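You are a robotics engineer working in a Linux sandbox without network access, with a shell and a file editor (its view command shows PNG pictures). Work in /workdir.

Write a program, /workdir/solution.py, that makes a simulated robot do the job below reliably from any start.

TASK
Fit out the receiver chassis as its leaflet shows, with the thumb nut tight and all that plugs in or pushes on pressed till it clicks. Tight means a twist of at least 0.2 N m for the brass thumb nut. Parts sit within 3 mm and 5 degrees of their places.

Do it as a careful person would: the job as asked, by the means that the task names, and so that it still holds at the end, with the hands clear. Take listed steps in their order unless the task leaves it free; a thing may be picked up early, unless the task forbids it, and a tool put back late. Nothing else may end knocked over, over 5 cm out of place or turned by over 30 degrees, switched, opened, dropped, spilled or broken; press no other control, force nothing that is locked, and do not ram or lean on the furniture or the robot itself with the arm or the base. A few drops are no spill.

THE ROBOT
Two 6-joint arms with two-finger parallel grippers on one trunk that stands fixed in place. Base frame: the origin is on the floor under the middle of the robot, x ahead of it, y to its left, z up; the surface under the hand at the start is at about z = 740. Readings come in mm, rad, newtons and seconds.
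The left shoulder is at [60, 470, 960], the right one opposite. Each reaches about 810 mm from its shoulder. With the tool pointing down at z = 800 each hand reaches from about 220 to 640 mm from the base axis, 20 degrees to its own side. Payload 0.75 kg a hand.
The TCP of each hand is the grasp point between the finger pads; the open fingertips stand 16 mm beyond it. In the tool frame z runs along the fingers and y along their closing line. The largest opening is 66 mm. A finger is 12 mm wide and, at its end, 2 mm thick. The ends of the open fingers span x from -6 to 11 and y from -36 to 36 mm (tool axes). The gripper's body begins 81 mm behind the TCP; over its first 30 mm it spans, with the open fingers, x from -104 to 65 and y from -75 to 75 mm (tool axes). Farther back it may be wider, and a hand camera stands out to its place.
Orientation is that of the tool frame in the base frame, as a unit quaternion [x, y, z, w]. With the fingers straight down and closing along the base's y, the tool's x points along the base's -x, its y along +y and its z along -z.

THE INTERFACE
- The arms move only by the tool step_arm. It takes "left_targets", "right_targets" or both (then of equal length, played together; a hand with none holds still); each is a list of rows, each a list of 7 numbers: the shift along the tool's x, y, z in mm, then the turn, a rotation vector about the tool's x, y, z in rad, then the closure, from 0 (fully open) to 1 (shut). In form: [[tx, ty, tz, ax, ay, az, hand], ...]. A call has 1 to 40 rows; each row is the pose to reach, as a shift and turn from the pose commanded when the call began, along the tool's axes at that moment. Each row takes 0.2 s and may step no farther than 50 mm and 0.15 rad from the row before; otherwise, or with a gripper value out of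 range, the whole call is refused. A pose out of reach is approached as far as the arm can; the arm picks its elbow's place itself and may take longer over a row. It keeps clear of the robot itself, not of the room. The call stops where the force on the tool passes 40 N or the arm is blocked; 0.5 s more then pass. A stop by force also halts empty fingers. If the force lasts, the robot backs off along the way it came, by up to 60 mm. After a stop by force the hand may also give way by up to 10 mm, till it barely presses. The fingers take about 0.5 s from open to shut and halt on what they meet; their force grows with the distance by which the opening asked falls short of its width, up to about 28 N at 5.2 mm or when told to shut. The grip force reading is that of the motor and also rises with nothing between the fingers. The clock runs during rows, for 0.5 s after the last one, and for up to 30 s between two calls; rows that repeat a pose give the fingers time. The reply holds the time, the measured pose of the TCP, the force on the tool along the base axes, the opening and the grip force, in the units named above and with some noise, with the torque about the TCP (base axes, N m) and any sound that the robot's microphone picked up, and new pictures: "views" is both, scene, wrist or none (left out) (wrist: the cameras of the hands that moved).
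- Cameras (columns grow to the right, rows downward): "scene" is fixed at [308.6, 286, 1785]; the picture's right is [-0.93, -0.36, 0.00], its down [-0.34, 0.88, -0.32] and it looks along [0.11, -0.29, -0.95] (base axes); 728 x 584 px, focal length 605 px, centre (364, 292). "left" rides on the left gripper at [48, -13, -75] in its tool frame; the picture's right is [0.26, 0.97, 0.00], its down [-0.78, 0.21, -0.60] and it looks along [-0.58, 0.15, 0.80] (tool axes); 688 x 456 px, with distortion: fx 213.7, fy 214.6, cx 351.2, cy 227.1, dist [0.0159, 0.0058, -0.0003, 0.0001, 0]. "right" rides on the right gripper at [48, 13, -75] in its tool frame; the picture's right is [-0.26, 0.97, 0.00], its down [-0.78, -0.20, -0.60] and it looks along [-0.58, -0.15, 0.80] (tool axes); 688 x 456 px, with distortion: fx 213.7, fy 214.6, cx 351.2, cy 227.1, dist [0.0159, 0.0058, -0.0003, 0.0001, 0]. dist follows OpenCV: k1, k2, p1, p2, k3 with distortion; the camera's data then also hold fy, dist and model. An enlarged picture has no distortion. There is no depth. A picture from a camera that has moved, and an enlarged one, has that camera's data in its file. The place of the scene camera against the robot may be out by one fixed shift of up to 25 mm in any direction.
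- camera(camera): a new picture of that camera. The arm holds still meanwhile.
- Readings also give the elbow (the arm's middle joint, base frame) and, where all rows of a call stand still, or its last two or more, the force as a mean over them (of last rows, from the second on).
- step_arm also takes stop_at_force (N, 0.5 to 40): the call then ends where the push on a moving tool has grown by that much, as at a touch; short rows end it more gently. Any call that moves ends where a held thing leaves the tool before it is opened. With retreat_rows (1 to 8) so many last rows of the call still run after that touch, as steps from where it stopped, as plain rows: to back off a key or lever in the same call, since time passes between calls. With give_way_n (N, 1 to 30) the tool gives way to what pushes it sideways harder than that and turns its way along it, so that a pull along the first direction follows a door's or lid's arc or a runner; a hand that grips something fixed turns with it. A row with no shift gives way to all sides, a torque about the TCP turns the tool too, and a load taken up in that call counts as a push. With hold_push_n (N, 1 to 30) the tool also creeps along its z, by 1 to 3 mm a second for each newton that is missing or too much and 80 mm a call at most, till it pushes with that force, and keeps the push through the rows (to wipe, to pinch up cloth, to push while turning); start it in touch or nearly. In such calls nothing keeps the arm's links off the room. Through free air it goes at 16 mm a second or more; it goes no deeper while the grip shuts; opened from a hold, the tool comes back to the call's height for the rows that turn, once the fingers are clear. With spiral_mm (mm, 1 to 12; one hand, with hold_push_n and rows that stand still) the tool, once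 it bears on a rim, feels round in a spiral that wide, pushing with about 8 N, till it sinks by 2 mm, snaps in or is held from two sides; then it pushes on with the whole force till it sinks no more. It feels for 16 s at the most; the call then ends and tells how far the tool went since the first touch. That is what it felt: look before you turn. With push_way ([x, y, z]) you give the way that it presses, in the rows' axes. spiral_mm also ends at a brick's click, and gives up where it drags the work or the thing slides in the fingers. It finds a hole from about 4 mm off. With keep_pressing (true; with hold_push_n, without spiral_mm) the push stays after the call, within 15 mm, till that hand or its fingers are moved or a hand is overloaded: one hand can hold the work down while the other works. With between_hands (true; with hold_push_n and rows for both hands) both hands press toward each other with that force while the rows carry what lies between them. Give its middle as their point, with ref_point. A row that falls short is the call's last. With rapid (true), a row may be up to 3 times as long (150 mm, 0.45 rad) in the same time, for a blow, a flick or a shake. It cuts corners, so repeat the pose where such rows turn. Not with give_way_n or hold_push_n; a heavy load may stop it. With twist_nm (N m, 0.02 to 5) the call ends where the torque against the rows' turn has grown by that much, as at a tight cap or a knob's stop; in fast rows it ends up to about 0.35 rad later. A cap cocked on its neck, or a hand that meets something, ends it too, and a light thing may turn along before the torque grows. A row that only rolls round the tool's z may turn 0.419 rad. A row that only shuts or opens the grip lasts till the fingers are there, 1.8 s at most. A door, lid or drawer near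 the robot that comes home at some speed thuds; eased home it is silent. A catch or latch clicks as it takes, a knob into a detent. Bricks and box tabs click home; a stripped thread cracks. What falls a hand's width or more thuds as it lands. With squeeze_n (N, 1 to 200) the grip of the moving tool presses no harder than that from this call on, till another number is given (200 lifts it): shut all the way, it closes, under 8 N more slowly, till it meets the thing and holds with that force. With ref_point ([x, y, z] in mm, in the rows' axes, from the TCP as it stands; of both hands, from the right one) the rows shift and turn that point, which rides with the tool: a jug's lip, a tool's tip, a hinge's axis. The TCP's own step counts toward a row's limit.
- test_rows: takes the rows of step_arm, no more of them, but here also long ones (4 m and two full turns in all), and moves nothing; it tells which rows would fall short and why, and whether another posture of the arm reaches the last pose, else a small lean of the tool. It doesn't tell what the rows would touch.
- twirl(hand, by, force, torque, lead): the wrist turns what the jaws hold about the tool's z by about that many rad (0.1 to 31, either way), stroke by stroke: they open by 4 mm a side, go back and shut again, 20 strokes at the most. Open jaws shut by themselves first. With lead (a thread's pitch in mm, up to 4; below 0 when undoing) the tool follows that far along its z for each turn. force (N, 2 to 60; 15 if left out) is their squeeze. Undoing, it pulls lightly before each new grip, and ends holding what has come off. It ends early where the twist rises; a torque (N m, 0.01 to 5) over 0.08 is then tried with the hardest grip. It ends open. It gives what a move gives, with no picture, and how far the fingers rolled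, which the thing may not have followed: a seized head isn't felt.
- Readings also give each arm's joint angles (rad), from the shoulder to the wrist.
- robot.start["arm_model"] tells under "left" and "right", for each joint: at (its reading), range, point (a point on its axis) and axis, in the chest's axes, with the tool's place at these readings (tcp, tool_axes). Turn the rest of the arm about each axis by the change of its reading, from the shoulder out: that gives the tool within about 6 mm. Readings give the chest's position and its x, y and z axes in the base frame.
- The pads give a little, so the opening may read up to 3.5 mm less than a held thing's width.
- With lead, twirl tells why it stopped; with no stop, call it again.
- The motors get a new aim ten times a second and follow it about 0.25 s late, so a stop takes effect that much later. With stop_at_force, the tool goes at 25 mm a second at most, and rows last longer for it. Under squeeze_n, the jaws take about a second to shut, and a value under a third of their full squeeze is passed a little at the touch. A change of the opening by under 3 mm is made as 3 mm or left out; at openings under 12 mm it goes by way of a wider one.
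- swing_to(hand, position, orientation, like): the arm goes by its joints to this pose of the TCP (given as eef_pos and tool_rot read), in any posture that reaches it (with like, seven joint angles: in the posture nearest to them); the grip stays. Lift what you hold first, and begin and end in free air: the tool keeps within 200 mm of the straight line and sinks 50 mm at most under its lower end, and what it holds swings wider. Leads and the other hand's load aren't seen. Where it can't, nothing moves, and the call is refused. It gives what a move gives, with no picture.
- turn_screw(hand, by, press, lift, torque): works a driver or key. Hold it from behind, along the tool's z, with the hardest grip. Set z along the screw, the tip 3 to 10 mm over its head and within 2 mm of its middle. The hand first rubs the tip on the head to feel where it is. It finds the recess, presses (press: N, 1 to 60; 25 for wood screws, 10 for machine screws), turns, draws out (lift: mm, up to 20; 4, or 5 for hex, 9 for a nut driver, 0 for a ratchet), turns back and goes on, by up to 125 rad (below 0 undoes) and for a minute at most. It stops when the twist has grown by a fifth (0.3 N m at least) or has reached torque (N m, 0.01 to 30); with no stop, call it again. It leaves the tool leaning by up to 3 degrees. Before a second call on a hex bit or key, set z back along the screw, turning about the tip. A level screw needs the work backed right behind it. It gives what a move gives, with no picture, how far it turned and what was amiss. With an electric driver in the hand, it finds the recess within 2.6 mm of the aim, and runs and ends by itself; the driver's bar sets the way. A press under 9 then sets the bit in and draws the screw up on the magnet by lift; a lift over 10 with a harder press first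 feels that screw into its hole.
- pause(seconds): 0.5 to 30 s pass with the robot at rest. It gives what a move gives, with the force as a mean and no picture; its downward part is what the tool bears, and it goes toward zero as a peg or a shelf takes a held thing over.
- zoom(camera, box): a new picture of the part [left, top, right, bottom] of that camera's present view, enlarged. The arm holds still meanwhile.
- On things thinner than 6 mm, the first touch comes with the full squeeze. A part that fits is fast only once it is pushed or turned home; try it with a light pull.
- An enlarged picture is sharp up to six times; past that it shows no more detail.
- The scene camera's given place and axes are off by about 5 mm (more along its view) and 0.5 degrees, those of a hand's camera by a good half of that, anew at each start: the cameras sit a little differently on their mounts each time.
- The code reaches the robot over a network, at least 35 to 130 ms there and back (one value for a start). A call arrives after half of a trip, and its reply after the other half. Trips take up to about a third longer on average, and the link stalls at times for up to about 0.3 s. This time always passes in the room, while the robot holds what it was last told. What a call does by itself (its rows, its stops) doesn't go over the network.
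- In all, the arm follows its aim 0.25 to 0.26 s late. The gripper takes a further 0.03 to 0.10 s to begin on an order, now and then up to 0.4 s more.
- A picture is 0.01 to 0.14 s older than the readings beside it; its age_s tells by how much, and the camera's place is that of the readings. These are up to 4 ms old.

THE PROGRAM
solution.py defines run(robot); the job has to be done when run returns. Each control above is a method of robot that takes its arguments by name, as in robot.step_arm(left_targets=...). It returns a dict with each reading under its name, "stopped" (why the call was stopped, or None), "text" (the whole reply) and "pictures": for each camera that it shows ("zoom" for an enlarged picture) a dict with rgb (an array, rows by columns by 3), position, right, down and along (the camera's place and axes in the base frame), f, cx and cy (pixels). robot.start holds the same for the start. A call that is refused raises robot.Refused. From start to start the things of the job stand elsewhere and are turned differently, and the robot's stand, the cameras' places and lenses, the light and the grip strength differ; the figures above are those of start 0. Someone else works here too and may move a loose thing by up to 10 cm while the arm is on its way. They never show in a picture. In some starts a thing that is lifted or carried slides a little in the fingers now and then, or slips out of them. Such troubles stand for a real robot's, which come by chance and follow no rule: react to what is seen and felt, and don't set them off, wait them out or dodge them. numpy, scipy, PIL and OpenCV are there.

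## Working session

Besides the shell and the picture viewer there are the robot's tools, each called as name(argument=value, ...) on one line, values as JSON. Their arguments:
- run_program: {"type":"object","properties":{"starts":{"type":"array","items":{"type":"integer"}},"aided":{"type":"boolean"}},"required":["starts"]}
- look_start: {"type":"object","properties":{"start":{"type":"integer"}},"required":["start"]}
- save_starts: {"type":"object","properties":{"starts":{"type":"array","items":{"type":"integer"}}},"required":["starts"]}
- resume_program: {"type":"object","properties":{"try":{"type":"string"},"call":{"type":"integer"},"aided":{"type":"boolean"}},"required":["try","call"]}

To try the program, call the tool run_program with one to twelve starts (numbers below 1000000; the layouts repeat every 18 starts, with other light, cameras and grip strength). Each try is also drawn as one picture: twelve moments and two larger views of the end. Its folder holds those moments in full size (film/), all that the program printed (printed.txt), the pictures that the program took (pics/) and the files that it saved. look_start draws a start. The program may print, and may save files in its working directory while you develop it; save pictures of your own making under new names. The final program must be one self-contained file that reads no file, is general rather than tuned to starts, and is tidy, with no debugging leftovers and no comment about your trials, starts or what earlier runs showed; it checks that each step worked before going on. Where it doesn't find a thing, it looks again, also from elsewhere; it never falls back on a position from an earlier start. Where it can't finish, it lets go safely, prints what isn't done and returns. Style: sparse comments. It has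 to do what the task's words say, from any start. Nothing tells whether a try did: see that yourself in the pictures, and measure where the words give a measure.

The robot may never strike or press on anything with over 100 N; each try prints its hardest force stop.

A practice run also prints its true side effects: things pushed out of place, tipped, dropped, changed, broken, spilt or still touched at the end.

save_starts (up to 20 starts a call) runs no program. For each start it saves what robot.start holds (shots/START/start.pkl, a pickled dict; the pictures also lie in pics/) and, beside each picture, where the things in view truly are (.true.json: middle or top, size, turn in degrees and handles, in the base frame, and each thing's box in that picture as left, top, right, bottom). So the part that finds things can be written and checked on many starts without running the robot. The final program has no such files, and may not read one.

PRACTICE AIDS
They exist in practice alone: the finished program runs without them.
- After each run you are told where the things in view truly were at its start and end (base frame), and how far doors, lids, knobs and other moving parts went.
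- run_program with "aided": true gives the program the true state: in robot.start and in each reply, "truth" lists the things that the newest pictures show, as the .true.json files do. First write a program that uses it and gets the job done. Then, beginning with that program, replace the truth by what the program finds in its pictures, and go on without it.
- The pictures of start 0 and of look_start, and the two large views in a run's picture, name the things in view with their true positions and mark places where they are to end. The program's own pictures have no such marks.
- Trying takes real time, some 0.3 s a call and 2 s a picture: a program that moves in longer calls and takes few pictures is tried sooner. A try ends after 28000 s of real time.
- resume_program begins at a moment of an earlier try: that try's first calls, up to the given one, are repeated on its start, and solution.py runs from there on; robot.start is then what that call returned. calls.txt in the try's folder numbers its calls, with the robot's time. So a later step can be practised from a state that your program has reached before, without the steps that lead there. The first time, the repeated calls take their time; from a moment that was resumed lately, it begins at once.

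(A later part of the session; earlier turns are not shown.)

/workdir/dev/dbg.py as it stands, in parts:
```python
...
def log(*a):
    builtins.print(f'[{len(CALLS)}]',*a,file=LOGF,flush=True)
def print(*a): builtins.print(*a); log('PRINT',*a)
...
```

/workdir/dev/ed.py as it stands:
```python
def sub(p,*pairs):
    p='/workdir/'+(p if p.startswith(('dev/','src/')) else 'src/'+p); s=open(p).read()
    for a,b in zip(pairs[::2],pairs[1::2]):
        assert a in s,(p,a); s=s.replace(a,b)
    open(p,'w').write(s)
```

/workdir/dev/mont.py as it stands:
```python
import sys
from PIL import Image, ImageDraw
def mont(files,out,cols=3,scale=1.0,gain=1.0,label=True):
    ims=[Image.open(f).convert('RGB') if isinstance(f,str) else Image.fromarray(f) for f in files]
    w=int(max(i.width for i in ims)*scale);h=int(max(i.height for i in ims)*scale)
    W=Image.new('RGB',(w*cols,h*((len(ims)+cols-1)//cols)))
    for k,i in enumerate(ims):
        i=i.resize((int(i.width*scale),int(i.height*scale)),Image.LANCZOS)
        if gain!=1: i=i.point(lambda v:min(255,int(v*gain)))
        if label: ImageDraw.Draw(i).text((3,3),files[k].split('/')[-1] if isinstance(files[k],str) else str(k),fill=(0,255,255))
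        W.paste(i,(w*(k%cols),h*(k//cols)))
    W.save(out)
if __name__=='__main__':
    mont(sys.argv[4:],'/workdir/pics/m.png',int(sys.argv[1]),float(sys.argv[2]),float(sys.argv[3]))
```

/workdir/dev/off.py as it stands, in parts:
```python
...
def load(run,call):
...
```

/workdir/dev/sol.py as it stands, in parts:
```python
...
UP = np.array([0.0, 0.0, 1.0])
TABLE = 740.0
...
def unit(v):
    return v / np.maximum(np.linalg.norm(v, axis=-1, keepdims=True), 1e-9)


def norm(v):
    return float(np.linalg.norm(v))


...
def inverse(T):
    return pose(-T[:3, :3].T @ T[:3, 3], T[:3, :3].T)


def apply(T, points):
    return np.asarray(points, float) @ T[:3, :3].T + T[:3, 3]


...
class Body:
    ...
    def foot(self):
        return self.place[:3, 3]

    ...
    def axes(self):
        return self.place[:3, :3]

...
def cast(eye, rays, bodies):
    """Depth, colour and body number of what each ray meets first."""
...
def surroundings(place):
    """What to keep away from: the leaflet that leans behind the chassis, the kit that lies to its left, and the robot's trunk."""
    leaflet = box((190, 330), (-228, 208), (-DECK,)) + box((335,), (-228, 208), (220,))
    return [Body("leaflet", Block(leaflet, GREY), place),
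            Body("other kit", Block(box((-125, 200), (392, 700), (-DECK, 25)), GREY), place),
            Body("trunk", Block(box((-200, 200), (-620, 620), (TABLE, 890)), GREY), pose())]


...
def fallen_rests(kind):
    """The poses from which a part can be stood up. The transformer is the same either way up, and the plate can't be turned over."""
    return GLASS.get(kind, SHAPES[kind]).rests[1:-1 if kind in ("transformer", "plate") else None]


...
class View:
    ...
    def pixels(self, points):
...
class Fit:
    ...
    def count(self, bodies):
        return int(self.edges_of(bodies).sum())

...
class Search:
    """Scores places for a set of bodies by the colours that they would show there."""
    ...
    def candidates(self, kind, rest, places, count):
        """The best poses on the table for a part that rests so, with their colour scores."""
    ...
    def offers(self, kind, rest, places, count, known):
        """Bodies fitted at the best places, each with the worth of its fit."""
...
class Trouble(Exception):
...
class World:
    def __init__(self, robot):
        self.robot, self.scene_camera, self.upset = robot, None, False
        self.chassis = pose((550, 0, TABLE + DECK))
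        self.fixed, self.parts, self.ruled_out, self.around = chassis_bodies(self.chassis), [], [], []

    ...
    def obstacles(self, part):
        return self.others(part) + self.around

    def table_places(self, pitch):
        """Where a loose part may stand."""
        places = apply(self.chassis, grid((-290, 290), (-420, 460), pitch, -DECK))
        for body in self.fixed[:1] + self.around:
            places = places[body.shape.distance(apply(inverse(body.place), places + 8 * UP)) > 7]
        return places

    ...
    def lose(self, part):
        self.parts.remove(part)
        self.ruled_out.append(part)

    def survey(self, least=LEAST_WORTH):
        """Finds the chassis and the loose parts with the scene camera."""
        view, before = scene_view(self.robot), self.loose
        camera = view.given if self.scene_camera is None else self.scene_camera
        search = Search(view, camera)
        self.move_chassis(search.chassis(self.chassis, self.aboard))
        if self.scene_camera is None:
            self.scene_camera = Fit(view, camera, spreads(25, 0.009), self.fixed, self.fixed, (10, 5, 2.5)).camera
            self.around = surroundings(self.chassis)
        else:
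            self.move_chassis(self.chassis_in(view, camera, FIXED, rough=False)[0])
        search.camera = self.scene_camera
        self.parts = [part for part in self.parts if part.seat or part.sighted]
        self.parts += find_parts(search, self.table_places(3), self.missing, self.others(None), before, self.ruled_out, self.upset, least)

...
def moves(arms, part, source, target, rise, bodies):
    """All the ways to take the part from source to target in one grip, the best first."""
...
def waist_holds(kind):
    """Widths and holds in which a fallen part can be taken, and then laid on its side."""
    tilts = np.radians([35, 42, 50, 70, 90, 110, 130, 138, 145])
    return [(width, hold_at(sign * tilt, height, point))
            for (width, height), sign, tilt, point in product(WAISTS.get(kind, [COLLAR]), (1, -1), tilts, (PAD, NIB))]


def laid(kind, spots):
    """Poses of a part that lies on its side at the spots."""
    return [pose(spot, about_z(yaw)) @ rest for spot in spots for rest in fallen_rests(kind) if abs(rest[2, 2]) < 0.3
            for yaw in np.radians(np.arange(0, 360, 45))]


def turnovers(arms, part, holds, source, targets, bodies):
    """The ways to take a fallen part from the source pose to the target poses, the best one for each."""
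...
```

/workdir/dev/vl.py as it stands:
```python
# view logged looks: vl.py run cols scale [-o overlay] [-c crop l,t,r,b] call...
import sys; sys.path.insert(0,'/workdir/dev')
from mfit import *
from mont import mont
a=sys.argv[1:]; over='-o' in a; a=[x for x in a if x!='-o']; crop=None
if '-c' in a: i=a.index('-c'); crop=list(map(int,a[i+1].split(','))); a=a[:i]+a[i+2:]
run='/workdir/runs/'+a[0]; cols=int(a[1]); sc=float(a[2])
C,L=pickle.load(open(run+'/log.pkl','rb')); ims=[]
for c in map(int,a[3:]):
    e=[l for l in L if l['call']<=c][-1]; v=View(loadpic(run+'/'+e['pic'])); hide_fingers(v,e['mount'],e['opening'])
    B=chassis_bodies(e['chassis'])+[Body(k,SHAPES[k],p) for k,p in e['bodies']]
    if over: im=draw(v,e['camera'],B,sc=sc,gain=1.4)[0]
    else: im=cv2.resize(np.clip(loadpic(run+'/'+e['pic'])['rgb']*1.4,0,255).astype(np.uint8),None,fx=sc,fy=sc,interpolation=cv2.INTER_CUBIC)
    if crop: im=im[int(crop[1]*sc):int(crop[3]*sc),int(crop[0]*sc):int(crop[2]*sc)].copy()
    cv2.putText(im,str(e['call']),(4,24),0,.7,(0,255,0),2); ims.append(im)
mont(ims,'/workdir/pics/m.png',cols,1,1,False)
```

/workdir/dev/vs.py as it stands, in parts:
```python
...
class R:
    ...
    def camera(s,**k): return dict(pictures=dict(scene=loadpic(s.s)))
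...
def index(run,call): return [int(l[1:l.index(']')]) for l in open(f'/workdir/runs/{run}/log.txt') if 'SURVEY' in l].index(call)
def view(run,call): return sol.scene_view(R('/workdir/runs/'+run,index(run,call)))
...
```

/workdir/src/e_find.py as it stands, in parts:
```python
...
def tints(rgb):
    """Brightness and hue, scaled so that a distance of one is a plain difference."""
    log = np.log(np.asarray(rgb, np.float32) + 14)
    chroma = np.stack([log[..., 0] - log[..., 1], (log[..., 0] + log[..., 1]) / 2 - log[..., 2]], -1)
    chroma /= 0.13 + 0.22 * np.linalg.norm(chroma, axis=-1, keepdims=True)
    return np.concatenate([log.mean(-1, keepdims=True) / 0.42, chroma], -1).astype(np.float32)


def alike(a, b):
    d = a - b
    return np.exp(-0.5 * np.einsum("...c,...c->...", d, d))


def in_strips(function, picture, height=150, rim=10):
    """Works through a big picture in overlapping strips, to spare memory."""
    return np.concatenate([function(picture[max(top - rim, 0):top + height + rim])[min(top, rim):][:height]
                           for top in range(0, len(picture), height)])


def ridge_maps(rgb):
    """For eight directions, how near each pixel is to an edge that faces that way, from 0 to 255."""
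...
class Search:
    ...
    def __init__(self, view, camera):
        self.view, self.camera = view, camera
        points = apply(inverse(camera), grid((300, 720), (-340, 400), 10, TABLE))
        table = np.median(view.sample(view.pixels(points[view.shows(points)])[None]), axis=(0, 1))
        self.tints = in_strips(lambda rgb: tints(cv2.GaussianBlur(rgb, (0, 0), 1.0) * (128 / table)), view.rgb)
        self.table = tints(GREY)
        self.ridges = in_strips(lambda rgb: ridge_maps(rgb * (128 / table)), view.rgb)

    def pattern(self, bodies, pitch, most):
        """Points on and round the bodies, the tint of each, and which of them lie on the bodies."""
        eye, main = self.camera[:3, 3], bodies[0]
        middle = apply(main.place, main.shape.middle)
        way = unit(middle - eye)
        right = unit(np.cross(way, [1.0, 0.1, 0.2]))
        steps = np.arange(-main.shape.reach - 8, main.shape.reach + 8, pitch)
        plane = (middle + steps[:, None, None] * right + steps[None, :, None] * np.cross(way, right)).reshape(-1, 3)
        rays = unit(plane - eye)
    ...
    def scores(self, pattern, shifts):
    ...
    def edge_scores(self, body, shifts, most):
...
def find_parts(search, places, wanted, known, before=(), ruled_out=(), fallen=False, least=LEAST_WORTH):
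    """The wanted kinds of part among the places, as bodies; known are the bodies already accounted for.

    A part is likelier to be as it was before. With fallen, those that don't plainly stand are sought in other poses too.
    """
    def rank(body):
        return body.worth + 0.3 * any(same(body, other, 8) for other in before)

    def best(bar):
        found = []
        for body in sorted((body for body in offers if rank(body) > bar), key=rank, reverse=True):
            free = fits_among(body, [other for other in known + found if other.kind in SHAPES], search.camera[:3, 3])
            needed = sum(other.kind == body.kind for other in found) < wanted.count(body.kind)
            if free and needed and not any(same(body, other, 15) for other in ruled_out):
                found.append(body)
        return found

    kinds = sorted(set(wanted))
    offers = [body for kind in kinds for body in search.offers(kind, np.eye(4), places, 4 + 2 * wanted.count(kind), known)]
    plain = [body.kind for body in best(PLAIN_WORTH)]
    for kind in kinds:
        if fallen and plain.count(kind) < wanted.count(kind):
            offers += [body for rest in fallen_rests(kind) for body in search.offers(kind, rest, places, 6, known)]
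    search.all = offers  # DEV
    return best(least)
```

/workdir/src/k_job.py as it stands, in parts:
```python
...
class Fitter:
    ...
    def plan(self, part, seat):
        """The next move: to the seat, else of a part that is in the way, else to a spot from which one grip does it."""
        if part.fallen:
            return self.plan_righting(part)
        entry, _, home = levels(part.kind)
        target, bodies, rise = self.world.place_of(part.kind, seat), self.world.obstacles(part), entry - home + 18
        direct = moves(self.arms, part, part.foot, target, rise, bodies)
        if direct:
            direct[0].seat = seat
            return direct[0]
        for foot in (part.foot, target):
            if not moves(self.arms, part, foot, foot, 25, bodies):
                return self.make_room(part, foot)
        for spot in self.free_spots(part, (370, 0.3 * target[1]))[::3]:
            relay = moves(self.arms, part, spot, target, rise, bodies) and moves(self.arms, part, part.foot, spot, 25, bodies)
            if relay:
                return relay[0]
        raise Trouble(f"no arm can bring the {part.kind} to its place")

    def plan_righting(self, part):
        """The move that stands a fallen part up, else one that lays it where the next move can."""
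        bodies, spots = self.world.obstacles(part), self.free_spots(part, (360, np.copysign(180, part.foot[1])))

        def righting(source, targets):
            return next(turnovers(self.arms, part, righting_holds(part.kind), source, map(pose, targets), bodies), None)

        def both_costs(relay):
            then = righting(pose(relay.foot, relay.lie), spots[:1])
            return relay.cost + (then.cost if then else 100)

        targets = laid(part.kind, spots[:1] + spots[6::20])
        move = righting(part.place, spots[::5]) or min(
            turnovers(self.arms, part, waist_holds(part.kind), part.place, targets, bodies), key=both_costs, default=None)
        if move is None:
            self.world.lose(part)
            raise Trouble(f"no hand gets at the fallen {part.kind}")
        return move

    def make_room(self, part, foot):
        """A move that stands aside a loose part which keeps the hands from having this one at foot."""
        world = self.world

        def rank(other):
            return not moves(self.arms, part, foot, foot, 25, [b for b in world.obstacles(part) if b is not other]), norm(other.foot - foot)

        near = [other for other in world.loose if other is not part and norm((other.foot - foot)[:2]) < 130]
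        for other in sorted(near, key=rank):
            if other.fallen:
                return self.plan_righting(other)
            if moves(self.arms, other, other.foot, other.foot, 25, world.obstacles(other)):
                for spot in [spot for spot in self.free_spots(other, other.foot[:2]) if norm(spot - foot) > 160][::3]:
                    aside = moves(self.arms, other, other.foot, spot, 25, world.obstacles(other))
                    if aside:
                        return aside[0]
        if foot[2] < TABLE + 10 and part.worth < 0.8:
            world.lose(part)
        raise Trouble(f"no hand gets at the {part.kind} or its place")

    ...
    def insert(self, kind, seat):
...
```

View /workdir/pics/m.png

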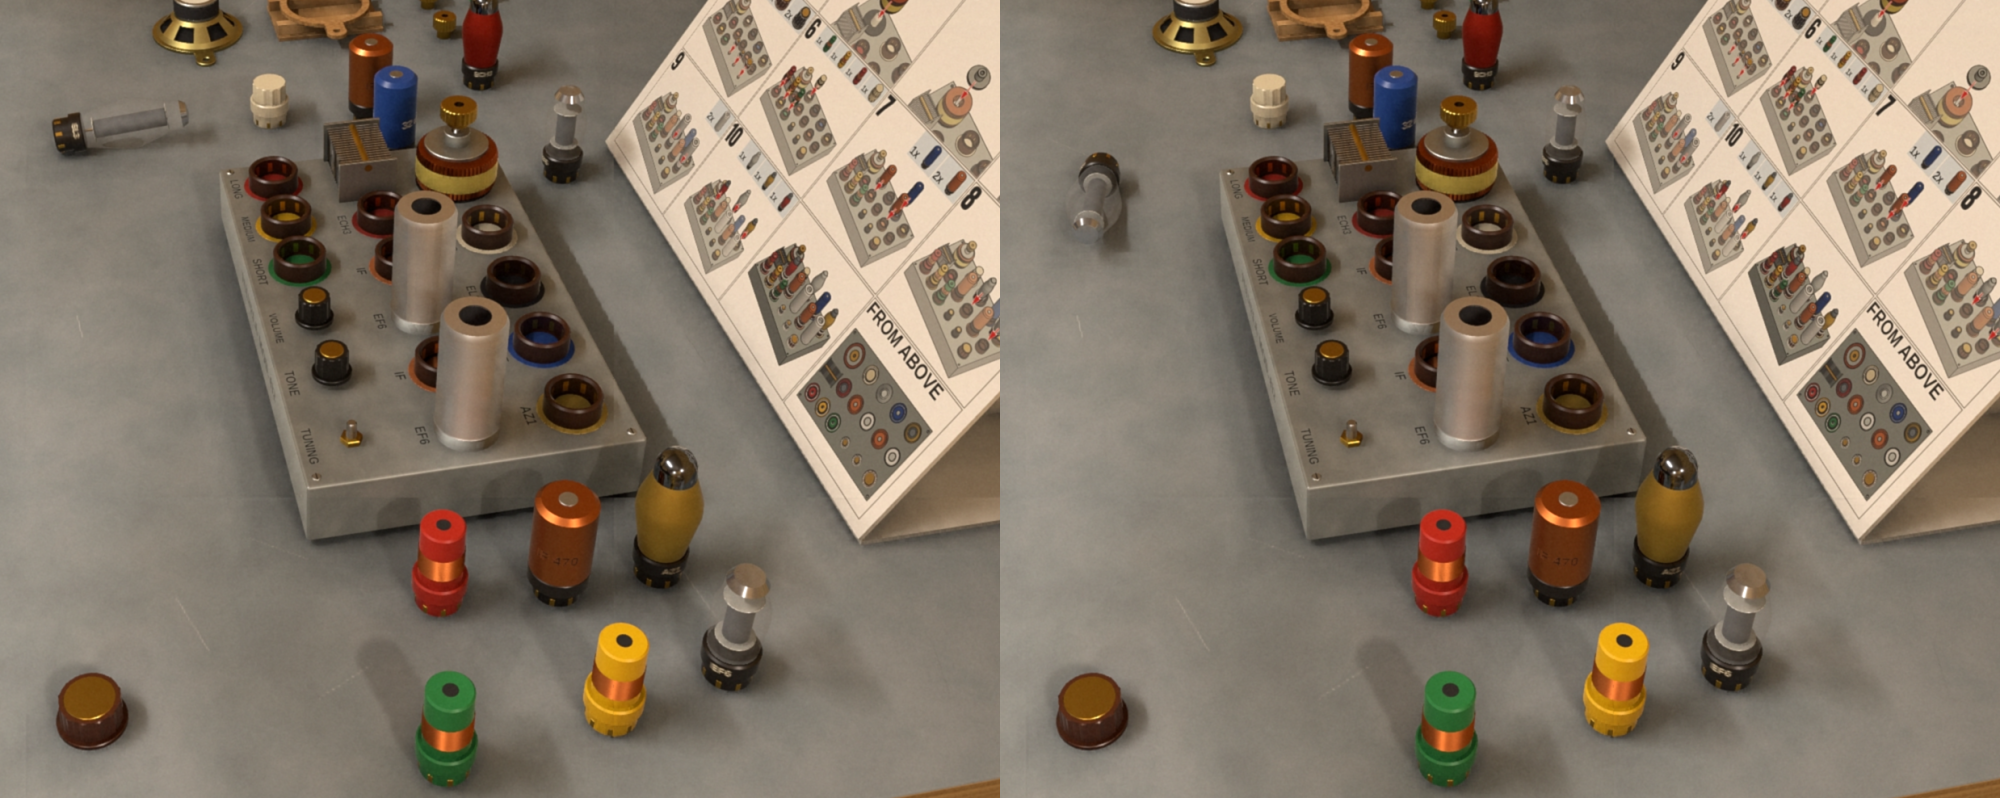

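```bash
cd /workdir; python3 - <<'E'
import sys; sys.path.insert(0,'dev')
from vs import *
from mont import mont
ims=[]
for c in (521,548):
    v=view('036_start8',c); p=v.pixels(apply(inverse(v.given),[(360,170,760)]))[0].astype(int)
    ims.append(cv2.resize(np.clip(v.rgb[p[1]-150:p[1]+150,p[0]-150:p[0]+150]*1.3,0,255).astype(np.uint8),None,fx=2,fy=2))
mont(ims,'/workdir/pics/m2.png',2,1,1,False)
E
python3 dev/vl.py 036_start8 2 1.0 -o 507 523 524 525
```

```text
(no output)
```

View /workdir/pics/m2.png

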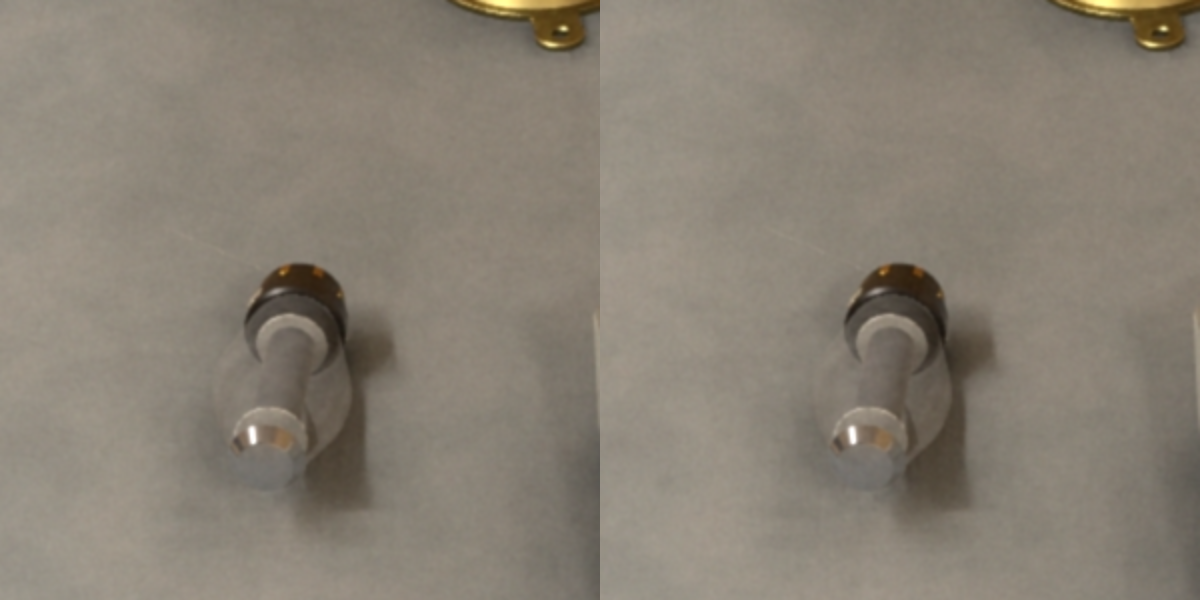

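View /workdir/pics/m.png

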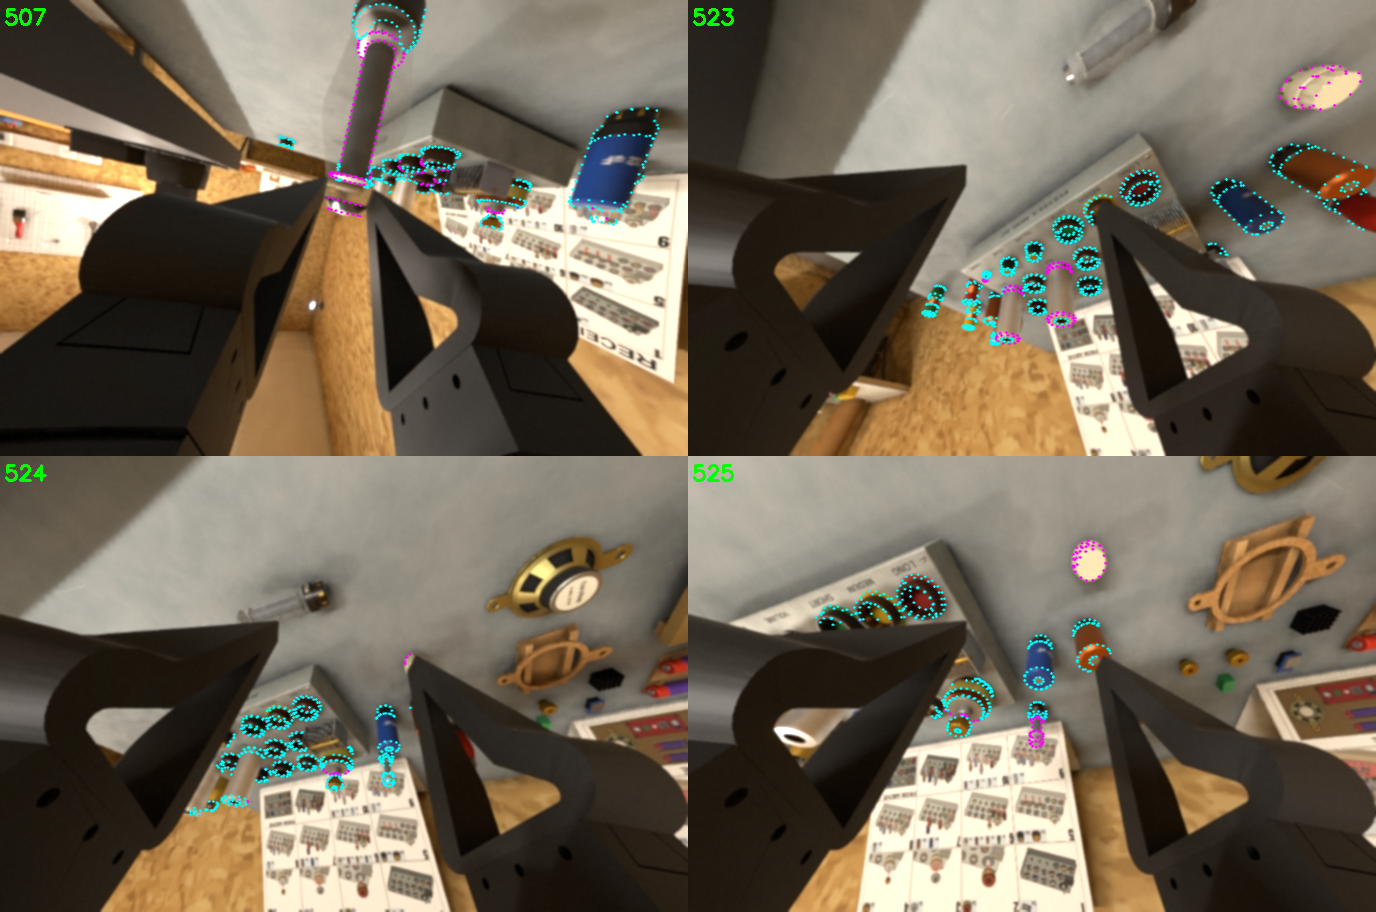

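```bash
cd /workdir; cat dev/t_sv.py; cat dev/off.py; ls runs/036_start8/cp*
```

```text
# offers of one kind in stored surveys: t_sv.py kind gloss run:call...
from vs import *
from off import load
np.set_printoptions(precision=1,suppress=True,linewidth=200)
kind=sys.argv[1]
for a in sys.argv[3:]:
    run,call=a.replace('_','_start').split(':'); v=view(run,int(call))
    cp=max(n for n in (int(f.split('_')[-1][:-4]) for f in glob.glob(f'/workdir/runs/{run}/cp_*')) if n<=int(call)+20); w=load(run,cp).world
    S=Search(v,w.scene_camera)
    for g in map(float,sys.argv[2].split(',')):
        SHAPES[kind].gloss=g
        O=[o for rest in [np.eye(4)]+fallen_rests(kind) for o in S.offers(kind,rest,w.table_places(3),6,w.aboard)]
        print(a,g,' | '.join('%.2f(%.2f %.2f) %s %s'%(o.worth,*o.why,o.middle[:2].round().astype(int),o.axes[:,2]) for o in sorted(O,key=lambda o:-o.worth)[:6]).replace('  ',' '),flush=True)
# offline: load a checkpoint with a dummy robot
import sys,pickle,types,os
sys.path.insert(0,'/workdir/dev')
os.environ.setdefault('OMP_NUM_THREADS','1')
import sol
from sol import *
np.set_printoptions(precision=1,suppress=True,linewidth=220,floatmode='maxprec')
Round.gloss=0
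def load(run,call):
    import glob
    class U(pickle.Unpickler):
        def find_class(s,m,n):
            return getattr(sol,n) if hasattr(sol,n) and not m.startswith(('numpy','scipy')) else super().find_class(m,n)
        def persistent_load(s,k): return None if k in('robot','reply') else SHAPES[k]
    J=U(open(glob.glob(f'/workdir/runs/{run}*/cp_{call}.pkl')[0],'rb')).load()
    for p in J.world.parts: p.__dict__.setdefault('sighted',p.__dict__.get('hidden',False))
    J.world.around=surroundings(J.world.chassis); J.world.__dict__.setdefault('upset',False)
    return J
runs/036_start8/cp_106.pkl
runs/036_start8/cp_132.pkl
runs/036_start8/cp_168.pkl
runs/036_start8/cp_206.pkl
runs/036_start8/cp_268.pkl
runs/036_start8/cp_28.pkl
runs/036_start8/cp_307.pkl
runs/036_start8/cp_355.pkl
runs/036_start8/cp_40.pkl
runs/036_start8/cp_401.pkl
runs/036_start8/cp_469.pkl
runs/036_start8/cp_496.pkl
runs/036_start8/cp_64.pkl
runs/036_start8/cp_77.pkl
```

```bash
cd /workdir; cat src/*.py > dev/sol.py; cd dev; python3 t_sv.py "tall tube" 0 036_8:521 036_8:496; cat > t_q.py <<'E'
from vs import *
from off import load
np.set_printoptions(precision=2,suppress=True,linewidth=200)
v=view('036_start8',521); w=load('036_start8',496).world; S=Search(v,w.scene_camera); kind='tall tube'
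print([r[:3,2] for r in fallen_rests(kind)])
P=w.table_places(3); near=P[np.linalg.norm(P[:,:2]-[360,140],axis=1)<50]
for rest in fallen_rests(kind):
    for o in S.offers(kind,rest,near,3,w.aboard): print('%.2f'%o.worth,np.array(o.why),o.middle,o.axes[:,2])
    for c,p in S.candidates(kind,rest,P,12): print('  cand %.2f'%c,p[:3,3],p[:3,2])
E
python3 t_q.py
```

```text
036_8:521 0.0 0.67(0.51 0.27) [703 117] [ 0. -0. 1.] | 0.62(0.49 0.22) [ 641 -341] [0. 0. 1.] | 0.51(0.39 0.30) [715 145] [0.3 0.9 0.1] | 0.39(0.27 0.31) [669 90] [-0.8 -0.6 0.1] | 0.39(0.28 0.28) [666 129] [-0.9 0.4 0.1] | 0.38(0.35 0.15) [685 295] [0.1 1. 0.1]
036_8:496 0.0 0.97(0.80 0.37) [386 222] [ 1. -0.  0.1] | 0.66(0.51 0.26) [703 117] [ 0. -0. 1.] | 0.66(0.51 0.34) [716 149] [0.4 0.9 0.1] | 0.61(0.49 0.20) [ 641 -341] [0. 0. 1.] | 0.44(0.30 0.34) [667 129] [-0.9 0.5 0.1] | 0.43(0.30 0.31) [669 90] [-0.8 -0.6 0.1]
[array([0.99, 0.  , 0.1 ])]
0.76 [0.73 0.04] [356.35 123.79 759.39] [-0.18 -0.98  0.11]
0.32 [ 0.29 -0.08] [366.97 129.82 758.44] [ 0.11 -0.99  0.09]
0.29 [ 0.26 -0.17] [369.07 196.29 759.56] [0.17 0.98 0.11]
  cand 0.30 [699.19  95.52 753.45] [0.31 0.95 0.1 ]
  cand 0.15 [678.67 243.82 753.45] [0.1  0.99 0.1 ]
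  cand 0.28 [714.23 109.79 753.45] [-0.91  0.4   0.1 ]
  cand 0.48 [ 512.64 -473.3   753.45] [0.1  0.99 0.1 ]
  cand 0.31 [710.51 120.22 753.45] [-0.8  -0.58  0.1 ]
  cand 0.28 [709.54 125.23 753.45] [-0.5  -0.86  0.1 ]
  cand 0.25 [712.63 112.55 753.45] [-0.97 -0.21  0.1 ]
  cand 0.21 [691.92 252.62 753.45] [-0.97  0.21  0.1 ]
  cand 0.06 [680.67 260.09 753.45] [0.31 0.95 0.1 ]
  cand 0.44 [ 535.44 -478.06  753.45] [0.1  0.99 0.1 ]
  cand 0.15 [674.03 244.29 753.45] [0.5  0.86 0.1 ]
  cand 0.25 [ 556.74 -268.86  753.45] [ 0.91 -0.4   0.1 ]
```

```bash
cd /workdir/dev; cat > t_q.py <<'E'
from vs import *
from off import load
import time
np.set_printoptions(precision=2,suppress=True,linewidth=200)
v=view('036_start8',521); w=load('036_start8',496).world; S=Search(v,w.scene_camera); kind='tall tube'
P=w.table_places(3); eye=S.camera[:3,3]
others=[p for p in w.parts if p.kind!=kind]
for tag,Q in (('all',P),('free',P[cast(eye,unit(P+15*UP-eye),w.fixed+others)[2]<0])):
  for rest in fallen_rests(kind):
    t=time.time(); C=S.candidates(kind,rest,Q,40); print(tag,len(Q),time.time()-t,[n for n,(c,p) in enumerate(C) if norm(apply(p,(0,0,52))[:2]-[356,124])<15])
    print([tuple(apply(p,(0,0,52))[:2].round().astype(int).tolist()) for c,p in C[:25]])
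E
python3 t_q.py
```

```text
all 41191 23.95077919960022 []
[(715, 145), (684, 295), (667, 131), (518, -422), (669, 90), (684, 80), (662, 102), (641, 263), (697, 309), (541, -427), (700, 289), (604, -290), (589, 158), (572, -471), (660, 217), (587, -430), (533, -259), (504, -463), (567, 148), (565, -428), (550, 134), (601, -247), (478, -453), (662, 117), (513, -434)]
free 36141 21.331138372421265 [26]
[(666, 127), (527, -426), (641, 263), (684, 83), (669, 90), (509, -421), (662, 102), (549, -431), (607, -292), (660, 217), (534, -433), (572, -471), (504, -463), (592, -425), (478, -453), (567, -429), (521, -435), (533, -259), (524, -472), (605, -434), (833, -474), (818, -466), (727, 138), (663, 111), (494, -423)]
```

```bash
cd /workdir/dev; cat > t_q.py <<'E'
from vs import *
from off import load
import time
np.set_printoptions(precision=2,suppress=True,linewidth=200)
v=view('036_start8',521); w=load('036_start8',496).world; S=Search(v,w.scene_camera); kind='tall tube'
P=w.table_places(3); near=P[np.linalg.norm(P[:,:2]-[360,140],axis=1)<50]
o=S.offers(kind,fallen_rests(kind)[0],near,1,w.aboard)[0]
pts,wanted,inside=pat=S.pattern([o],2.0,7)
px=v.pixels(apply(inverse(S.camera),pts)).round().astype(int); seen=S.tints[px[:,1],px[:,0]]
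print('table',S.table)
for p,a,b,i in zip(apply(inverse(o.place),pts),wanted,seen,inside):
    if i: print('%.0f'%p[2],a,b,'own %.2f tab %.2f dist %.2f'%(alike(a,b),alike(b,S.table),1-alike(a,S.table)))
print(S.scores(pat,np.zeros((1,3))),S.edge_scores(o,np.zeros((1,3)),50))
E
python3 t_q.py
```

```text
table [11.8  0.   0. ]
21 [8.93 0.28 0.33] [10.96  0.08  0.09] own 0.12 tab 0.70 dist 0.99
21 [9.05 0.29 0.34] [10.49  0.21  0.43] own 0.36 tab 0.38 dist 0.98
21 [9.44 0.3  0.36] [11.04 -0.08 -0.01] own 0.24 tab 0.75 dist 0.95
14 [9.43 0.3  0.36] [10.7   0.08  0.12] own 0.42 tab 0.54 dist 0.95
21 [9.46 0.3  0.36] [9.28 0.44 0.7 ] own 0.92 tab 0.03 dist 0.94
21 [9.1  0.29 0.34] [11.34 -0.02 -0.18] own 0.07 tab 0.88 dist 0.98
22 [9.15 0.29 0.35] [10.26  0.3   0.56] own 0.53 tab 0.25 dist 0.97
13 [9.59 0.31 0.37] [12.05  0.04  0.07] own 0.04 tab 0.97 dist 0.92
5 [9.54 0.31 0.37] [10.47  0.64  1.37] own 0.37 tab 0.13 dist 0.93
14 [9.51 0.31 0.36] [10.49  0.17  0.29] own 0.61 tab 0.40 dist 0.93
21 [9.51 0.31 0.36] [9.65 0.43 0.61] own 0.95 tab 0.07 dist 0.93
1 [9.66 0.31 0.37] [10.57  0.27  0.64] own 0.63 tab 0.37 dist 0.91
21 [9.6  0.31 0.37] [10.07  0.42  0.89] own 0.78 tab 0.14 dist 0.92
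18 [9.66 0.31 0.37] [9.66 0.69 1.05] own 0.74 tab 0.05 dist 0.91
20 [9.61 0.31 0.37] [9.78 0.44 0.7 ] own 0.93 tab 0.09 dist 0.92
2 [9.86 0.32 0.38] [10.7   0.35  0.7 ] own 0.67 tab 0.40 dist 0.86
2 [9.68 0.31 0.37] [10.92  0.47  0.85] own 0.41 tab 0.43 dist 0.91
16 [9.84 0.32 0.38] [9.9  0.84 1.47] own 0.48 tab 0.04 dist 0.87
16 [9.86 0.32 0.38] [9.36 0.87 1.91] own 0.24 tab 0.01 dist 0.87
19 [9.73 0.31 0.37] [11.05  0.41  0.61] own 0.40 tab 0.58 dist 0.90
22 [9.74 0.31 0.37] [10.02  0.41  0.54] own 0.94 tab 0.16 dist 0.89
21 [9.67 0.31 0.37] [9.53 0.6  1.03] own 0.76 tab 0.04 dist 0.91
22 [9.92 0.3  0.62] [10.54  0.09  0.16] own 0.73 tab 0.44 dist 0.86
22 [9.92 0.3  0.62] [10.85  0.06 -0.15] own 0.47 tab 0.63 dist 0.86
22 [9.92 0.3  0.62] [10.78  0.09  0.07] own 0.59 tab 0.59 dist 0.86
22 [9.92 0.3  0.62] [10.49  0.1   0.11] own 0.74 tab 0.42 dist 0.86
22 [9.92 0.3  0.62] [11.11 -0.09 -0.16] own 0.34 tab 0.78 dist 0.86
22 [9.92 0.3  0.62] [11.39 -0.   -0.21] own 0.23 tab 0.90 dist 0.86
22 [9.92 0.3  0.62] [10.56  0.16  0.34] own 0.78 tab 0.43 dist 0.86
100 [10.46  0.33  0.42] [11.42 -0.23 -0.35] own 0.40 tab 0.85 dist 0.64
98 [10.63  0.34  0.42] [11.2  -0.22 -0.22] own 0.59 tab 0.80 dist 0.57
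102 [10.66  0.34  0.42] [11.28 -0.23 -0.36] own 0.52 tab 0.80 dist 0.55
97 [10.81  0.34  0.43] [11.28 -0.2  -0.28] own 0.60 tab 0.83 dist 0.47
102 [10.94  0.63  1.08] [11.98 -0.03 -0.18] own 0.21 tab 0.97 dist 0.69
102 [10.94  0.63  1.08] [11.74 -0.23 -0.36] own 0.18 tab 0.91 dist 0.69
102 [10.94  0.63  1.08] [11.74 -0.31 -0.55] own 0.12 tab 0.82 dist 0.69
102 [10.94  0.63  1.08] [11.74 -0.33 -0.55] own 0.12 tab 0.81 dist 0.69
102 [10.94  0.63  1.08] [11.7  -0.34 -0.62] own 0.11 tab 0.78 dist 0.69
102 [10.94  0.63  1.08] [11.71 -0.35 -0.55] own 0.12 tab 0.80 dist 0.69
102 [10.94  0.63  1.08] [11.75 -0.37 -0.52] own 0.12 tab 0.81 dist 0.69
98 [10.99  0.35  0.43] [11.3  -0.23 -0.29] own 0.62 tab 0.82 dist 0.38
99 [11.14  0.35  0.43] [11.7  -0.21 -0.39] own 0.52 tab 0.90 dist 0.31
99 [11.13  0.35  0.43] [11.31 -0.11 -0.1 ] own 0.77 tab 0.88 dist 0.31
101 [11.2   0.35  0.44] [11.46 -0.23 -0.17] own 0.68 tab 0.91 dist 0.28
99 [11.32  0.35  0.44] [11.03  0.26  0.12] own 0.91 tab 0.71 dist 0.24
97 [11.33  0.35  0.44] [11.48  0.47  0.77] own 0.93 tab 0.63 dist 0.24
100 [11.31  0.35  0.44] [11.68  0.35  0.64] own 0.91 tab 0.76 dist 0.24
98 [11.42  0.35  0.44] [11.66  0.36  0.35] own 0.97 tab 0.87 dist 0.21
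99 [11.38  0.35  0.44] [11.51  0.61  1.28] own 0.68 tab 0.35 dist 0.22
41 [11.5   0.    0.09] [11.09  0.22  0.35] own 0.87 tab 0.72 dist 0.05
65 [11.49  0.    0.09] [11.12  0.16  0.35] own 0.89 tab 0.74 dist 0.05
98 [11.44  0.35  0.44] [11.53  0.63  1.29] own 0.67 tab 0.35 dist 0.20
97 [11.54  0.35  0.44] [11.59  0.3   0.35] own 0.99 tab 0.88 dist 0.18
98 [11.52  0.35  0.44] [13.52 -0.31 -0.69] own 0.06 tab 0.17 dist 0.18
98 [11.51  0.35  0.44] [11.39  0.55  0.81] own 0.91 tab 0.57 dist 0.18
100 [11.54  0.35  0.44] [11.71  0.32  0.31] own 0.98 tab 0.90 dist 0.18
100 [11.49  0.35  0.44] [12.68 -0.12 -0.41] own 0.31 tab 0.62 dist 0.19
101 [11.51  0.35  0.44] [11.44  0.47  0.64] own 0.97 tab 0.68 dist 0.18
101 [11.44  0.35  0.44] [11.62  0.65  1.22] own 0.70 tab 0.38 dist 0.20
30 [11.55  0.    0.09] [12.13 -0.07 -0.1 ] own 0.83 tab 0.94 dist 0.03
30 [11.55  0.    0.09] [12.12 -0.16 -0.1 ] own 0.82 tab 0.93 dist 0.03
30 [11.55  0.    0.09] [11.79 -0.02 -0.04] own 0.96 tab 1.00 dist 0.03
30 [11.55  0.    0.09] [11.18  0.08  0.23] own 0.92 tab 0.80 dist 0.03
86 [11.55  0.    0.09] [12.06 -0.09 -0.12] own 0.86 tab 0.96 dist 0.03
86 [11.55  0.    0.09] [11.88  0.01  0.03] own 0.95 tab 1.00 dist 0.03
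86 [11.55  0.    0.09] [11.33 -0.    0.19] own 0.97 tab 0.88 dist 0.03
34 [11.67  0.    0.09] [11.75 -0.08 -0.17] own 0.96 tab 0.98 dist 0.01
33 [11.58  0.    0.09] [11.23  0.07  0.21] own 0.93 tab 0.83 dist 0.03
49 [11.64  0.    0.09] [11.04  0.23  0.25] own 0.80 tab 0.71 dist 0.02
64 [11.68  0.    0.09] [11.1   0.21  0.3 ] own 0.81 tab 0.73 dist 0.01
86 [11.72  0.    0.09] [11.47  0.13  0.24] own 0.95 tab 0.91 dist 0.01
47 [11.78  0.    0.09] [11.09  0.1   0.17] own 0.78 tab 0.76 dist 0.00
71 [11.77  0.    0.09] [11.1   0.11  0.25] own 0.78 tab 0.75 dist 0.00
32 [11.85  0.    0.09] [11.81 -0.12 -0.2 ] own 0.95 tab 0.97 dist 0.01
38 [11.82  0.    0.09] [11.16  0.15  0.01] own 0.79 tab 0.81 dist 0.00
45 [11.87  0.    0.09] [11.2   0.12  0.07] own 0.79 tab 0.83 dist 0.01
57 [11.89  0.    0.09] [11.78 -0.04 -0.27] own 0.93 tab 0.96 dist 0.01
68 [11.93  0.    0.09] [11.69 -0.15 -0.26] own 0.90 tab 0.95 dist 0.01
71 [11.87  0.    0.09] [11.77 -0.1  -0.27] own 0.93 tab 0.96 dist 0.01
77 [11.83  0.    0.09] [11.38  0.13  0.32] own 0.87 tab 0.86 dist 0.01
33 [11.96  0.    0.09] [11.29 -0.04 -0.06] own 0.78 tab 0.87 dist 0.02
48 [11.98  0.    0.1 ] [11.33  0.04 -0.12] own 0.79 tab 0.89 dist 0.02
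63 [11.98  0.    0.1 ] [11.68 -0.07 -0.27] own 0.89 tab 0.96 dist 0.02
77 [11.97  0.    0.09] [12.12 -0.16 -0.24] own 0.92 tab 0.91 dist 0.02
30 [12.01  0.    0.1 ] [11.84 -0.09 -0.13] own 0.96 tab 0.99 dist 0.03
39 [12.04  0.    0.1 ] [11.54 -0.09 -0.24] own 0.83 tab 0.94 dist 0.03
47 [12.05  0.    0.1 ] [11.52 -0.07 -0.21] own 0.83 tab 0.94 dist 0.04
54 [12.   0.   0.1] [11.38 -0.01 -0.16] own 0.80 tab 0.90 dist 0.03
63 [12.04  0.    0.1 ] [11.71 -0.05 -0.25] own 0.89 tab 0.96 dist 0.03
71 [12.05  0.    0.1 ] [11.55 -0.08 -0.2 ] own 0.84 tab 0.95 dist 0.04
78 [12.   0.   0.1] [11.63  0.08  0.01] own 0.93 tab 0.98 dist 0.02
29 [12.15  0.    0.09] [11.28  0.02  0.03] own 0.68 tab 0.88 dist 0.06
[-0.02] [0.73]
```

```bash
cd /workdir; python3 - <<'E'
import sys; sys.path.insert(0,'dev')
from ed import sub
sub('e_find.py','''        self.ridges = in_strips(lambda rgb: ridge_maps(rgb * (128 / table)), view.rgb)
''','''        self.ridges = in_strips(lambda rgb: ridge_maps(rgb * (128 / table)), view.rgb)
        self.earlier = None

    def keep_changes(self):
        """Blanks out all that looks as it did earlier, where the camera has an earlier picture."""
        if self.earlier is not None:
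            still = (alike(self.tints[::3, ::3], self.earlier) > 0.88).astype(np.uint8)
            still = cv2.resize(cv2.erode(cv2.medianBlur(still, 3), np.ones((5, 5))), tuple(self.view.size)) > 0
            self.tints[still], self.ridges[still] = self.table, 0
''','''    for kind in kinds:
        if fallen and plain.count(kind) < wanted.count(kind):
            offers += [body for rest in fallen_rests(kind) for body in search.offers(kind, rest, places, 6, known)]
''','''    search.keep_changes()
    for kind in kinds:
        if fallen and plain.count(kind) < wanted.count(kind):
            offers += [body for rest in fallen_rests(kind) for body in search.offers(kind, rest, places, 8, known)]
''')
sub('i_world.py',"self.robot, self.scene_camera, self.upset = robot, None, False","self.robot, self.scene_camera, self.first_tints, self.upset = robot, None, None, False",
'''            self.around = surroundings(self.chassis)
''','''            self.around, self.first_tints = surroundings(self.chassis), search.tints[::3, ::3].copy()
''',"search.camera = self.scene_camera\n","search.camera, search.earlier = self.scene_camera, self.first_tints\n")
E
cat src/*.py > dev/sol.py; cd dev; cat > t_q.py <<'E'
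from vs import *
from off import load
import time
np.set_printoptions(precision=2,suppress=True,linewidth=200)
w=load('036_start8',496).world; kind='tall tube'
first=[int(l[1:l.index(']')]) for l in open('/workdir/runs/036_start8/log.txt') if 'SURVEY' in l][0]
e=Search(view('036_start8',first),w.scene_camera).tints[::3,::3].copy()
v=view('036_start8',521);  S=Search(v,w.scene_camera); S.earlier=e; S.keep_changes()
cv2.imwrite('/workdir/pics/m.png',cv2.resize(S.ridges.max(-1),None,fx=.5,fy=.5,interpolation=cv2.INTER_AREA))
P=w.table_places(3)
for rest in fallen_rests(kind):
    t=time.time(); C=S.candidates(kind,rest,P,10); print(time.time()-t,[n for n,(c,p) in enumerate(C) if norm(apply(p,(0,0,52))[:2]-[356,124])<15])
    print([tuple(apply(p,(0,0,52))[:2].round().astype(int).tolist()) for c,p in C[:25]])
E
python3 t_q.py
```

```text
22.302133560180664 [0]
[(358, 124), (636, 144), (649, 8), (615, 126), (636, 166), (596, 117), (654, -8), (375, 199), (624, 132), (656, -123)]
```

View /workdir/pics/m.png

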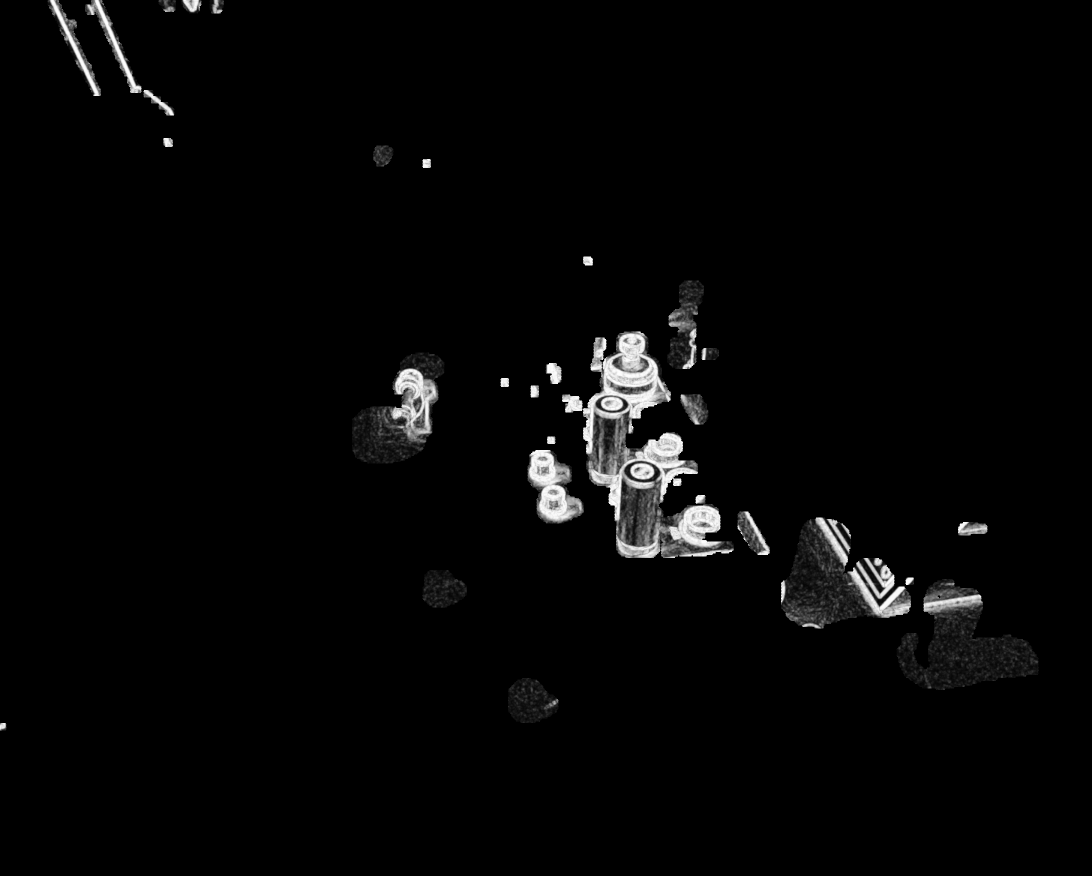

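```bash
cd /workdir; python3 - <<'E'
import sys; sys.path.insert(0,'dev')
from ed import sub
sub('e_find.py','''"""Blanks out all that looks as it did earlier, where the camera has an earlier picture."""''','''"""Forgets the edges where all looks as it did earlier, if the camera has an earlier picture."""''',
'''            still = cv2.resize(cv2.erode(cv2.medianBlur(still, 3), np.ones((5, 5))), tuple(self.view.size)) > 0
            self.tints[still], self.ridges[still] = self.table, 0
''','''            self.ridges *= cv2.resize(cv2.erode(cv2.medianBlur(still, 3), np.ones((7, 7))), tuple(self.view.size))[..., None]
''')
sub('k_job.py','''            if not moves(self.arms, part, foot, foot, 25, bodies):
                return self.make_room(part, foot)
''','''            if not moves(self.arms, part, foot, foot, 25, bodies):
                return self.make_room(part, foot, lambda fewer: moves(self.arms, part, foot, foot, 25, fewer))
''','''        move = righting(part.place, spots[::5]) or min(
            turnovers(self.arms, part, waist_holds(part.kind), part.place, targets, bodies), key=both_costs, default=None)
        if move is None:
            self.world.lose(part)
            raise Trouble(f"no hand gets at the fallen {part.kind}")
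        return move

    def make_room(self, part, foot):
        """A move that stands aside a loose part which keeps the hands from having this one at foot."""
        world = self.world

        def rank(other):
            return not moves(self.arms, part, foot, foot, 25, [b for b in world.obstacles(part) if b is not other]), norm(other.foot - foot)

        near = [other for other in world.loose if other is not part and norm((other.foot - foot)[:2]) < 130]
        for other in sorted(near, key=rank):
''','''        move = righting(part.place, spots[::5]) or min(relays(bodies), key=both_costs, default=None)
        return move or self.make_room(part, part.middle, lambda fewer: next(relays(fewer), None))

    def make_room(self, part, foot, way_among):
        """A move that stands aside a loose part which keeps the hands from having this one at foot."""
        world = self.world

        def rank(other):
            return not way_among([body for body in world.obstacles(part) if body is not other]), norm(other.foot - foot)

        near = [other for other in world.loose if other is not part and norm((other.foot - foot)[:2]) < 130]
        if part.fallen:
            near = [other for other in near if not other.fallen and way_among(world.aboard + world.around)]
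        for other in sorted(near, key=rank):
''','''        targets = laid(part.kind, spots[:1] + spots[6::20])
''','','''        def both_costs(relay):''','''        def relays(among):
            return turnovers(self.arms, part, waist_holds(part.kind), part.place, laid(part.kind, spots[:1] + spots[6::20]), among)

        def both_costs(relay):''','''        if foot[2] < TABLE + 10 and part.worth < 0.8:
''','''        if part.fallen or (foot[2] < TABLE + 10 and part.worth < 0.8):
''')
E
sed -n '/def plan(self/,/def sight/p' src/k_job.py
```

```text
    def plan(self, part, seat):
        """The next move: to the seat, else of a part that is in the way, else to a spot from which one grip does it."""
        if part.fallen:
            return self.plan_righting(part)
        entry, _, home = levels(part.kind)
        target, bodies, rise = self.world.place_of(part.kind, seat), self.world.obstacles(part), entry - home + 18
        direct = moves(self.arms, part, part.foot, target, rise, bodies)
        if direct:
            direct[0].seat = seat
            return direct[0]
        for foot in (part.foot, target):
            if not moves(self.arms, part, foot, foot, 25, bodies):
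                return self.make_room(part, foot, lambda fewer: moves(self.arms, part, foot, foot, 25, fewer))
        for spot in self.free_spots(part, (370, 0.3 * target[1]))[::3]:
            relay = moves(self.arms, part, spot, target, rise, bodies) and moves(self.arms, part, part.foot, spot, 25, bodies)
            if relay:
                return relay[0]
        raise Trouble(f"no arm can bring the {part.kind} to its place")

    def plan_righting(self, part):
        """The move that stands a fallen part up, else one that lays it where the next move can."""
        bodies, spots = self.world.obstacles(part), self.free_spots(part, (360, np.copysign(180, part.foot[1])))

        def righting(source, targets):
            return next(turnovers(self.arms, part, righting_holds(part.kind), source, map(pose, targets), bodies), None)

        def relays(among):
            return turnovers(self.arms, part, waist_holds(part.kind), part.place, laid(part.kind, spots[:1] + spots[6::20]), among)

        def both_costs(relay):
            then = righting(pose(relay.foot, relay.lie), spots[:1])
            return relay.cost + (then.cost if then else 100)

        move = righting(part.place, spots[::5]) or min(relays(bodies), key=both_costs, default=None)
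        return move or self.make_room(part, part.middle, lambda fewer: next(relays(fewer), None))

    def make_room(self, part, foot, way_among):
        """A move that stands aside a loose part which keeps the hands from having this one at foot."""
        world = self.world

        def rank(other):
            return not way_among([body for body in world.obstacles(part) if body is not other]), norm(other.foot - foot)

        near = [other for other in world.loose if other is not part and norm((other.foot - foot)[:2]) < 130]
        if part.fallen:
            near = [other for other in near if not other.fallen and way_among(world.aboard + world.around)]
        for other in sorted(near, key=rank):
            if other.fallen:
                return self.plan_righting(other)
            if moves(self.arms, other, other.foot, other.foot, 25, world.obstacles(other)):
                for spot in [spot for spot in self.free_spots(other, other.foot[:2]) if norm(spot - foot) > 160][::3]:
                    aside = moves(self.arms, other, other.foot, spot, 25, world.obstacles(other))
                    if aside:
                        return aside[0]
        if part.fallen or (foot[2] < TABLE + 10 and part.worth < 0.8):
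            world.lose(part)
        raise Trouble(f"no hand gets at the {part.kind} or its place")

    def sight(self, arm, part):
```

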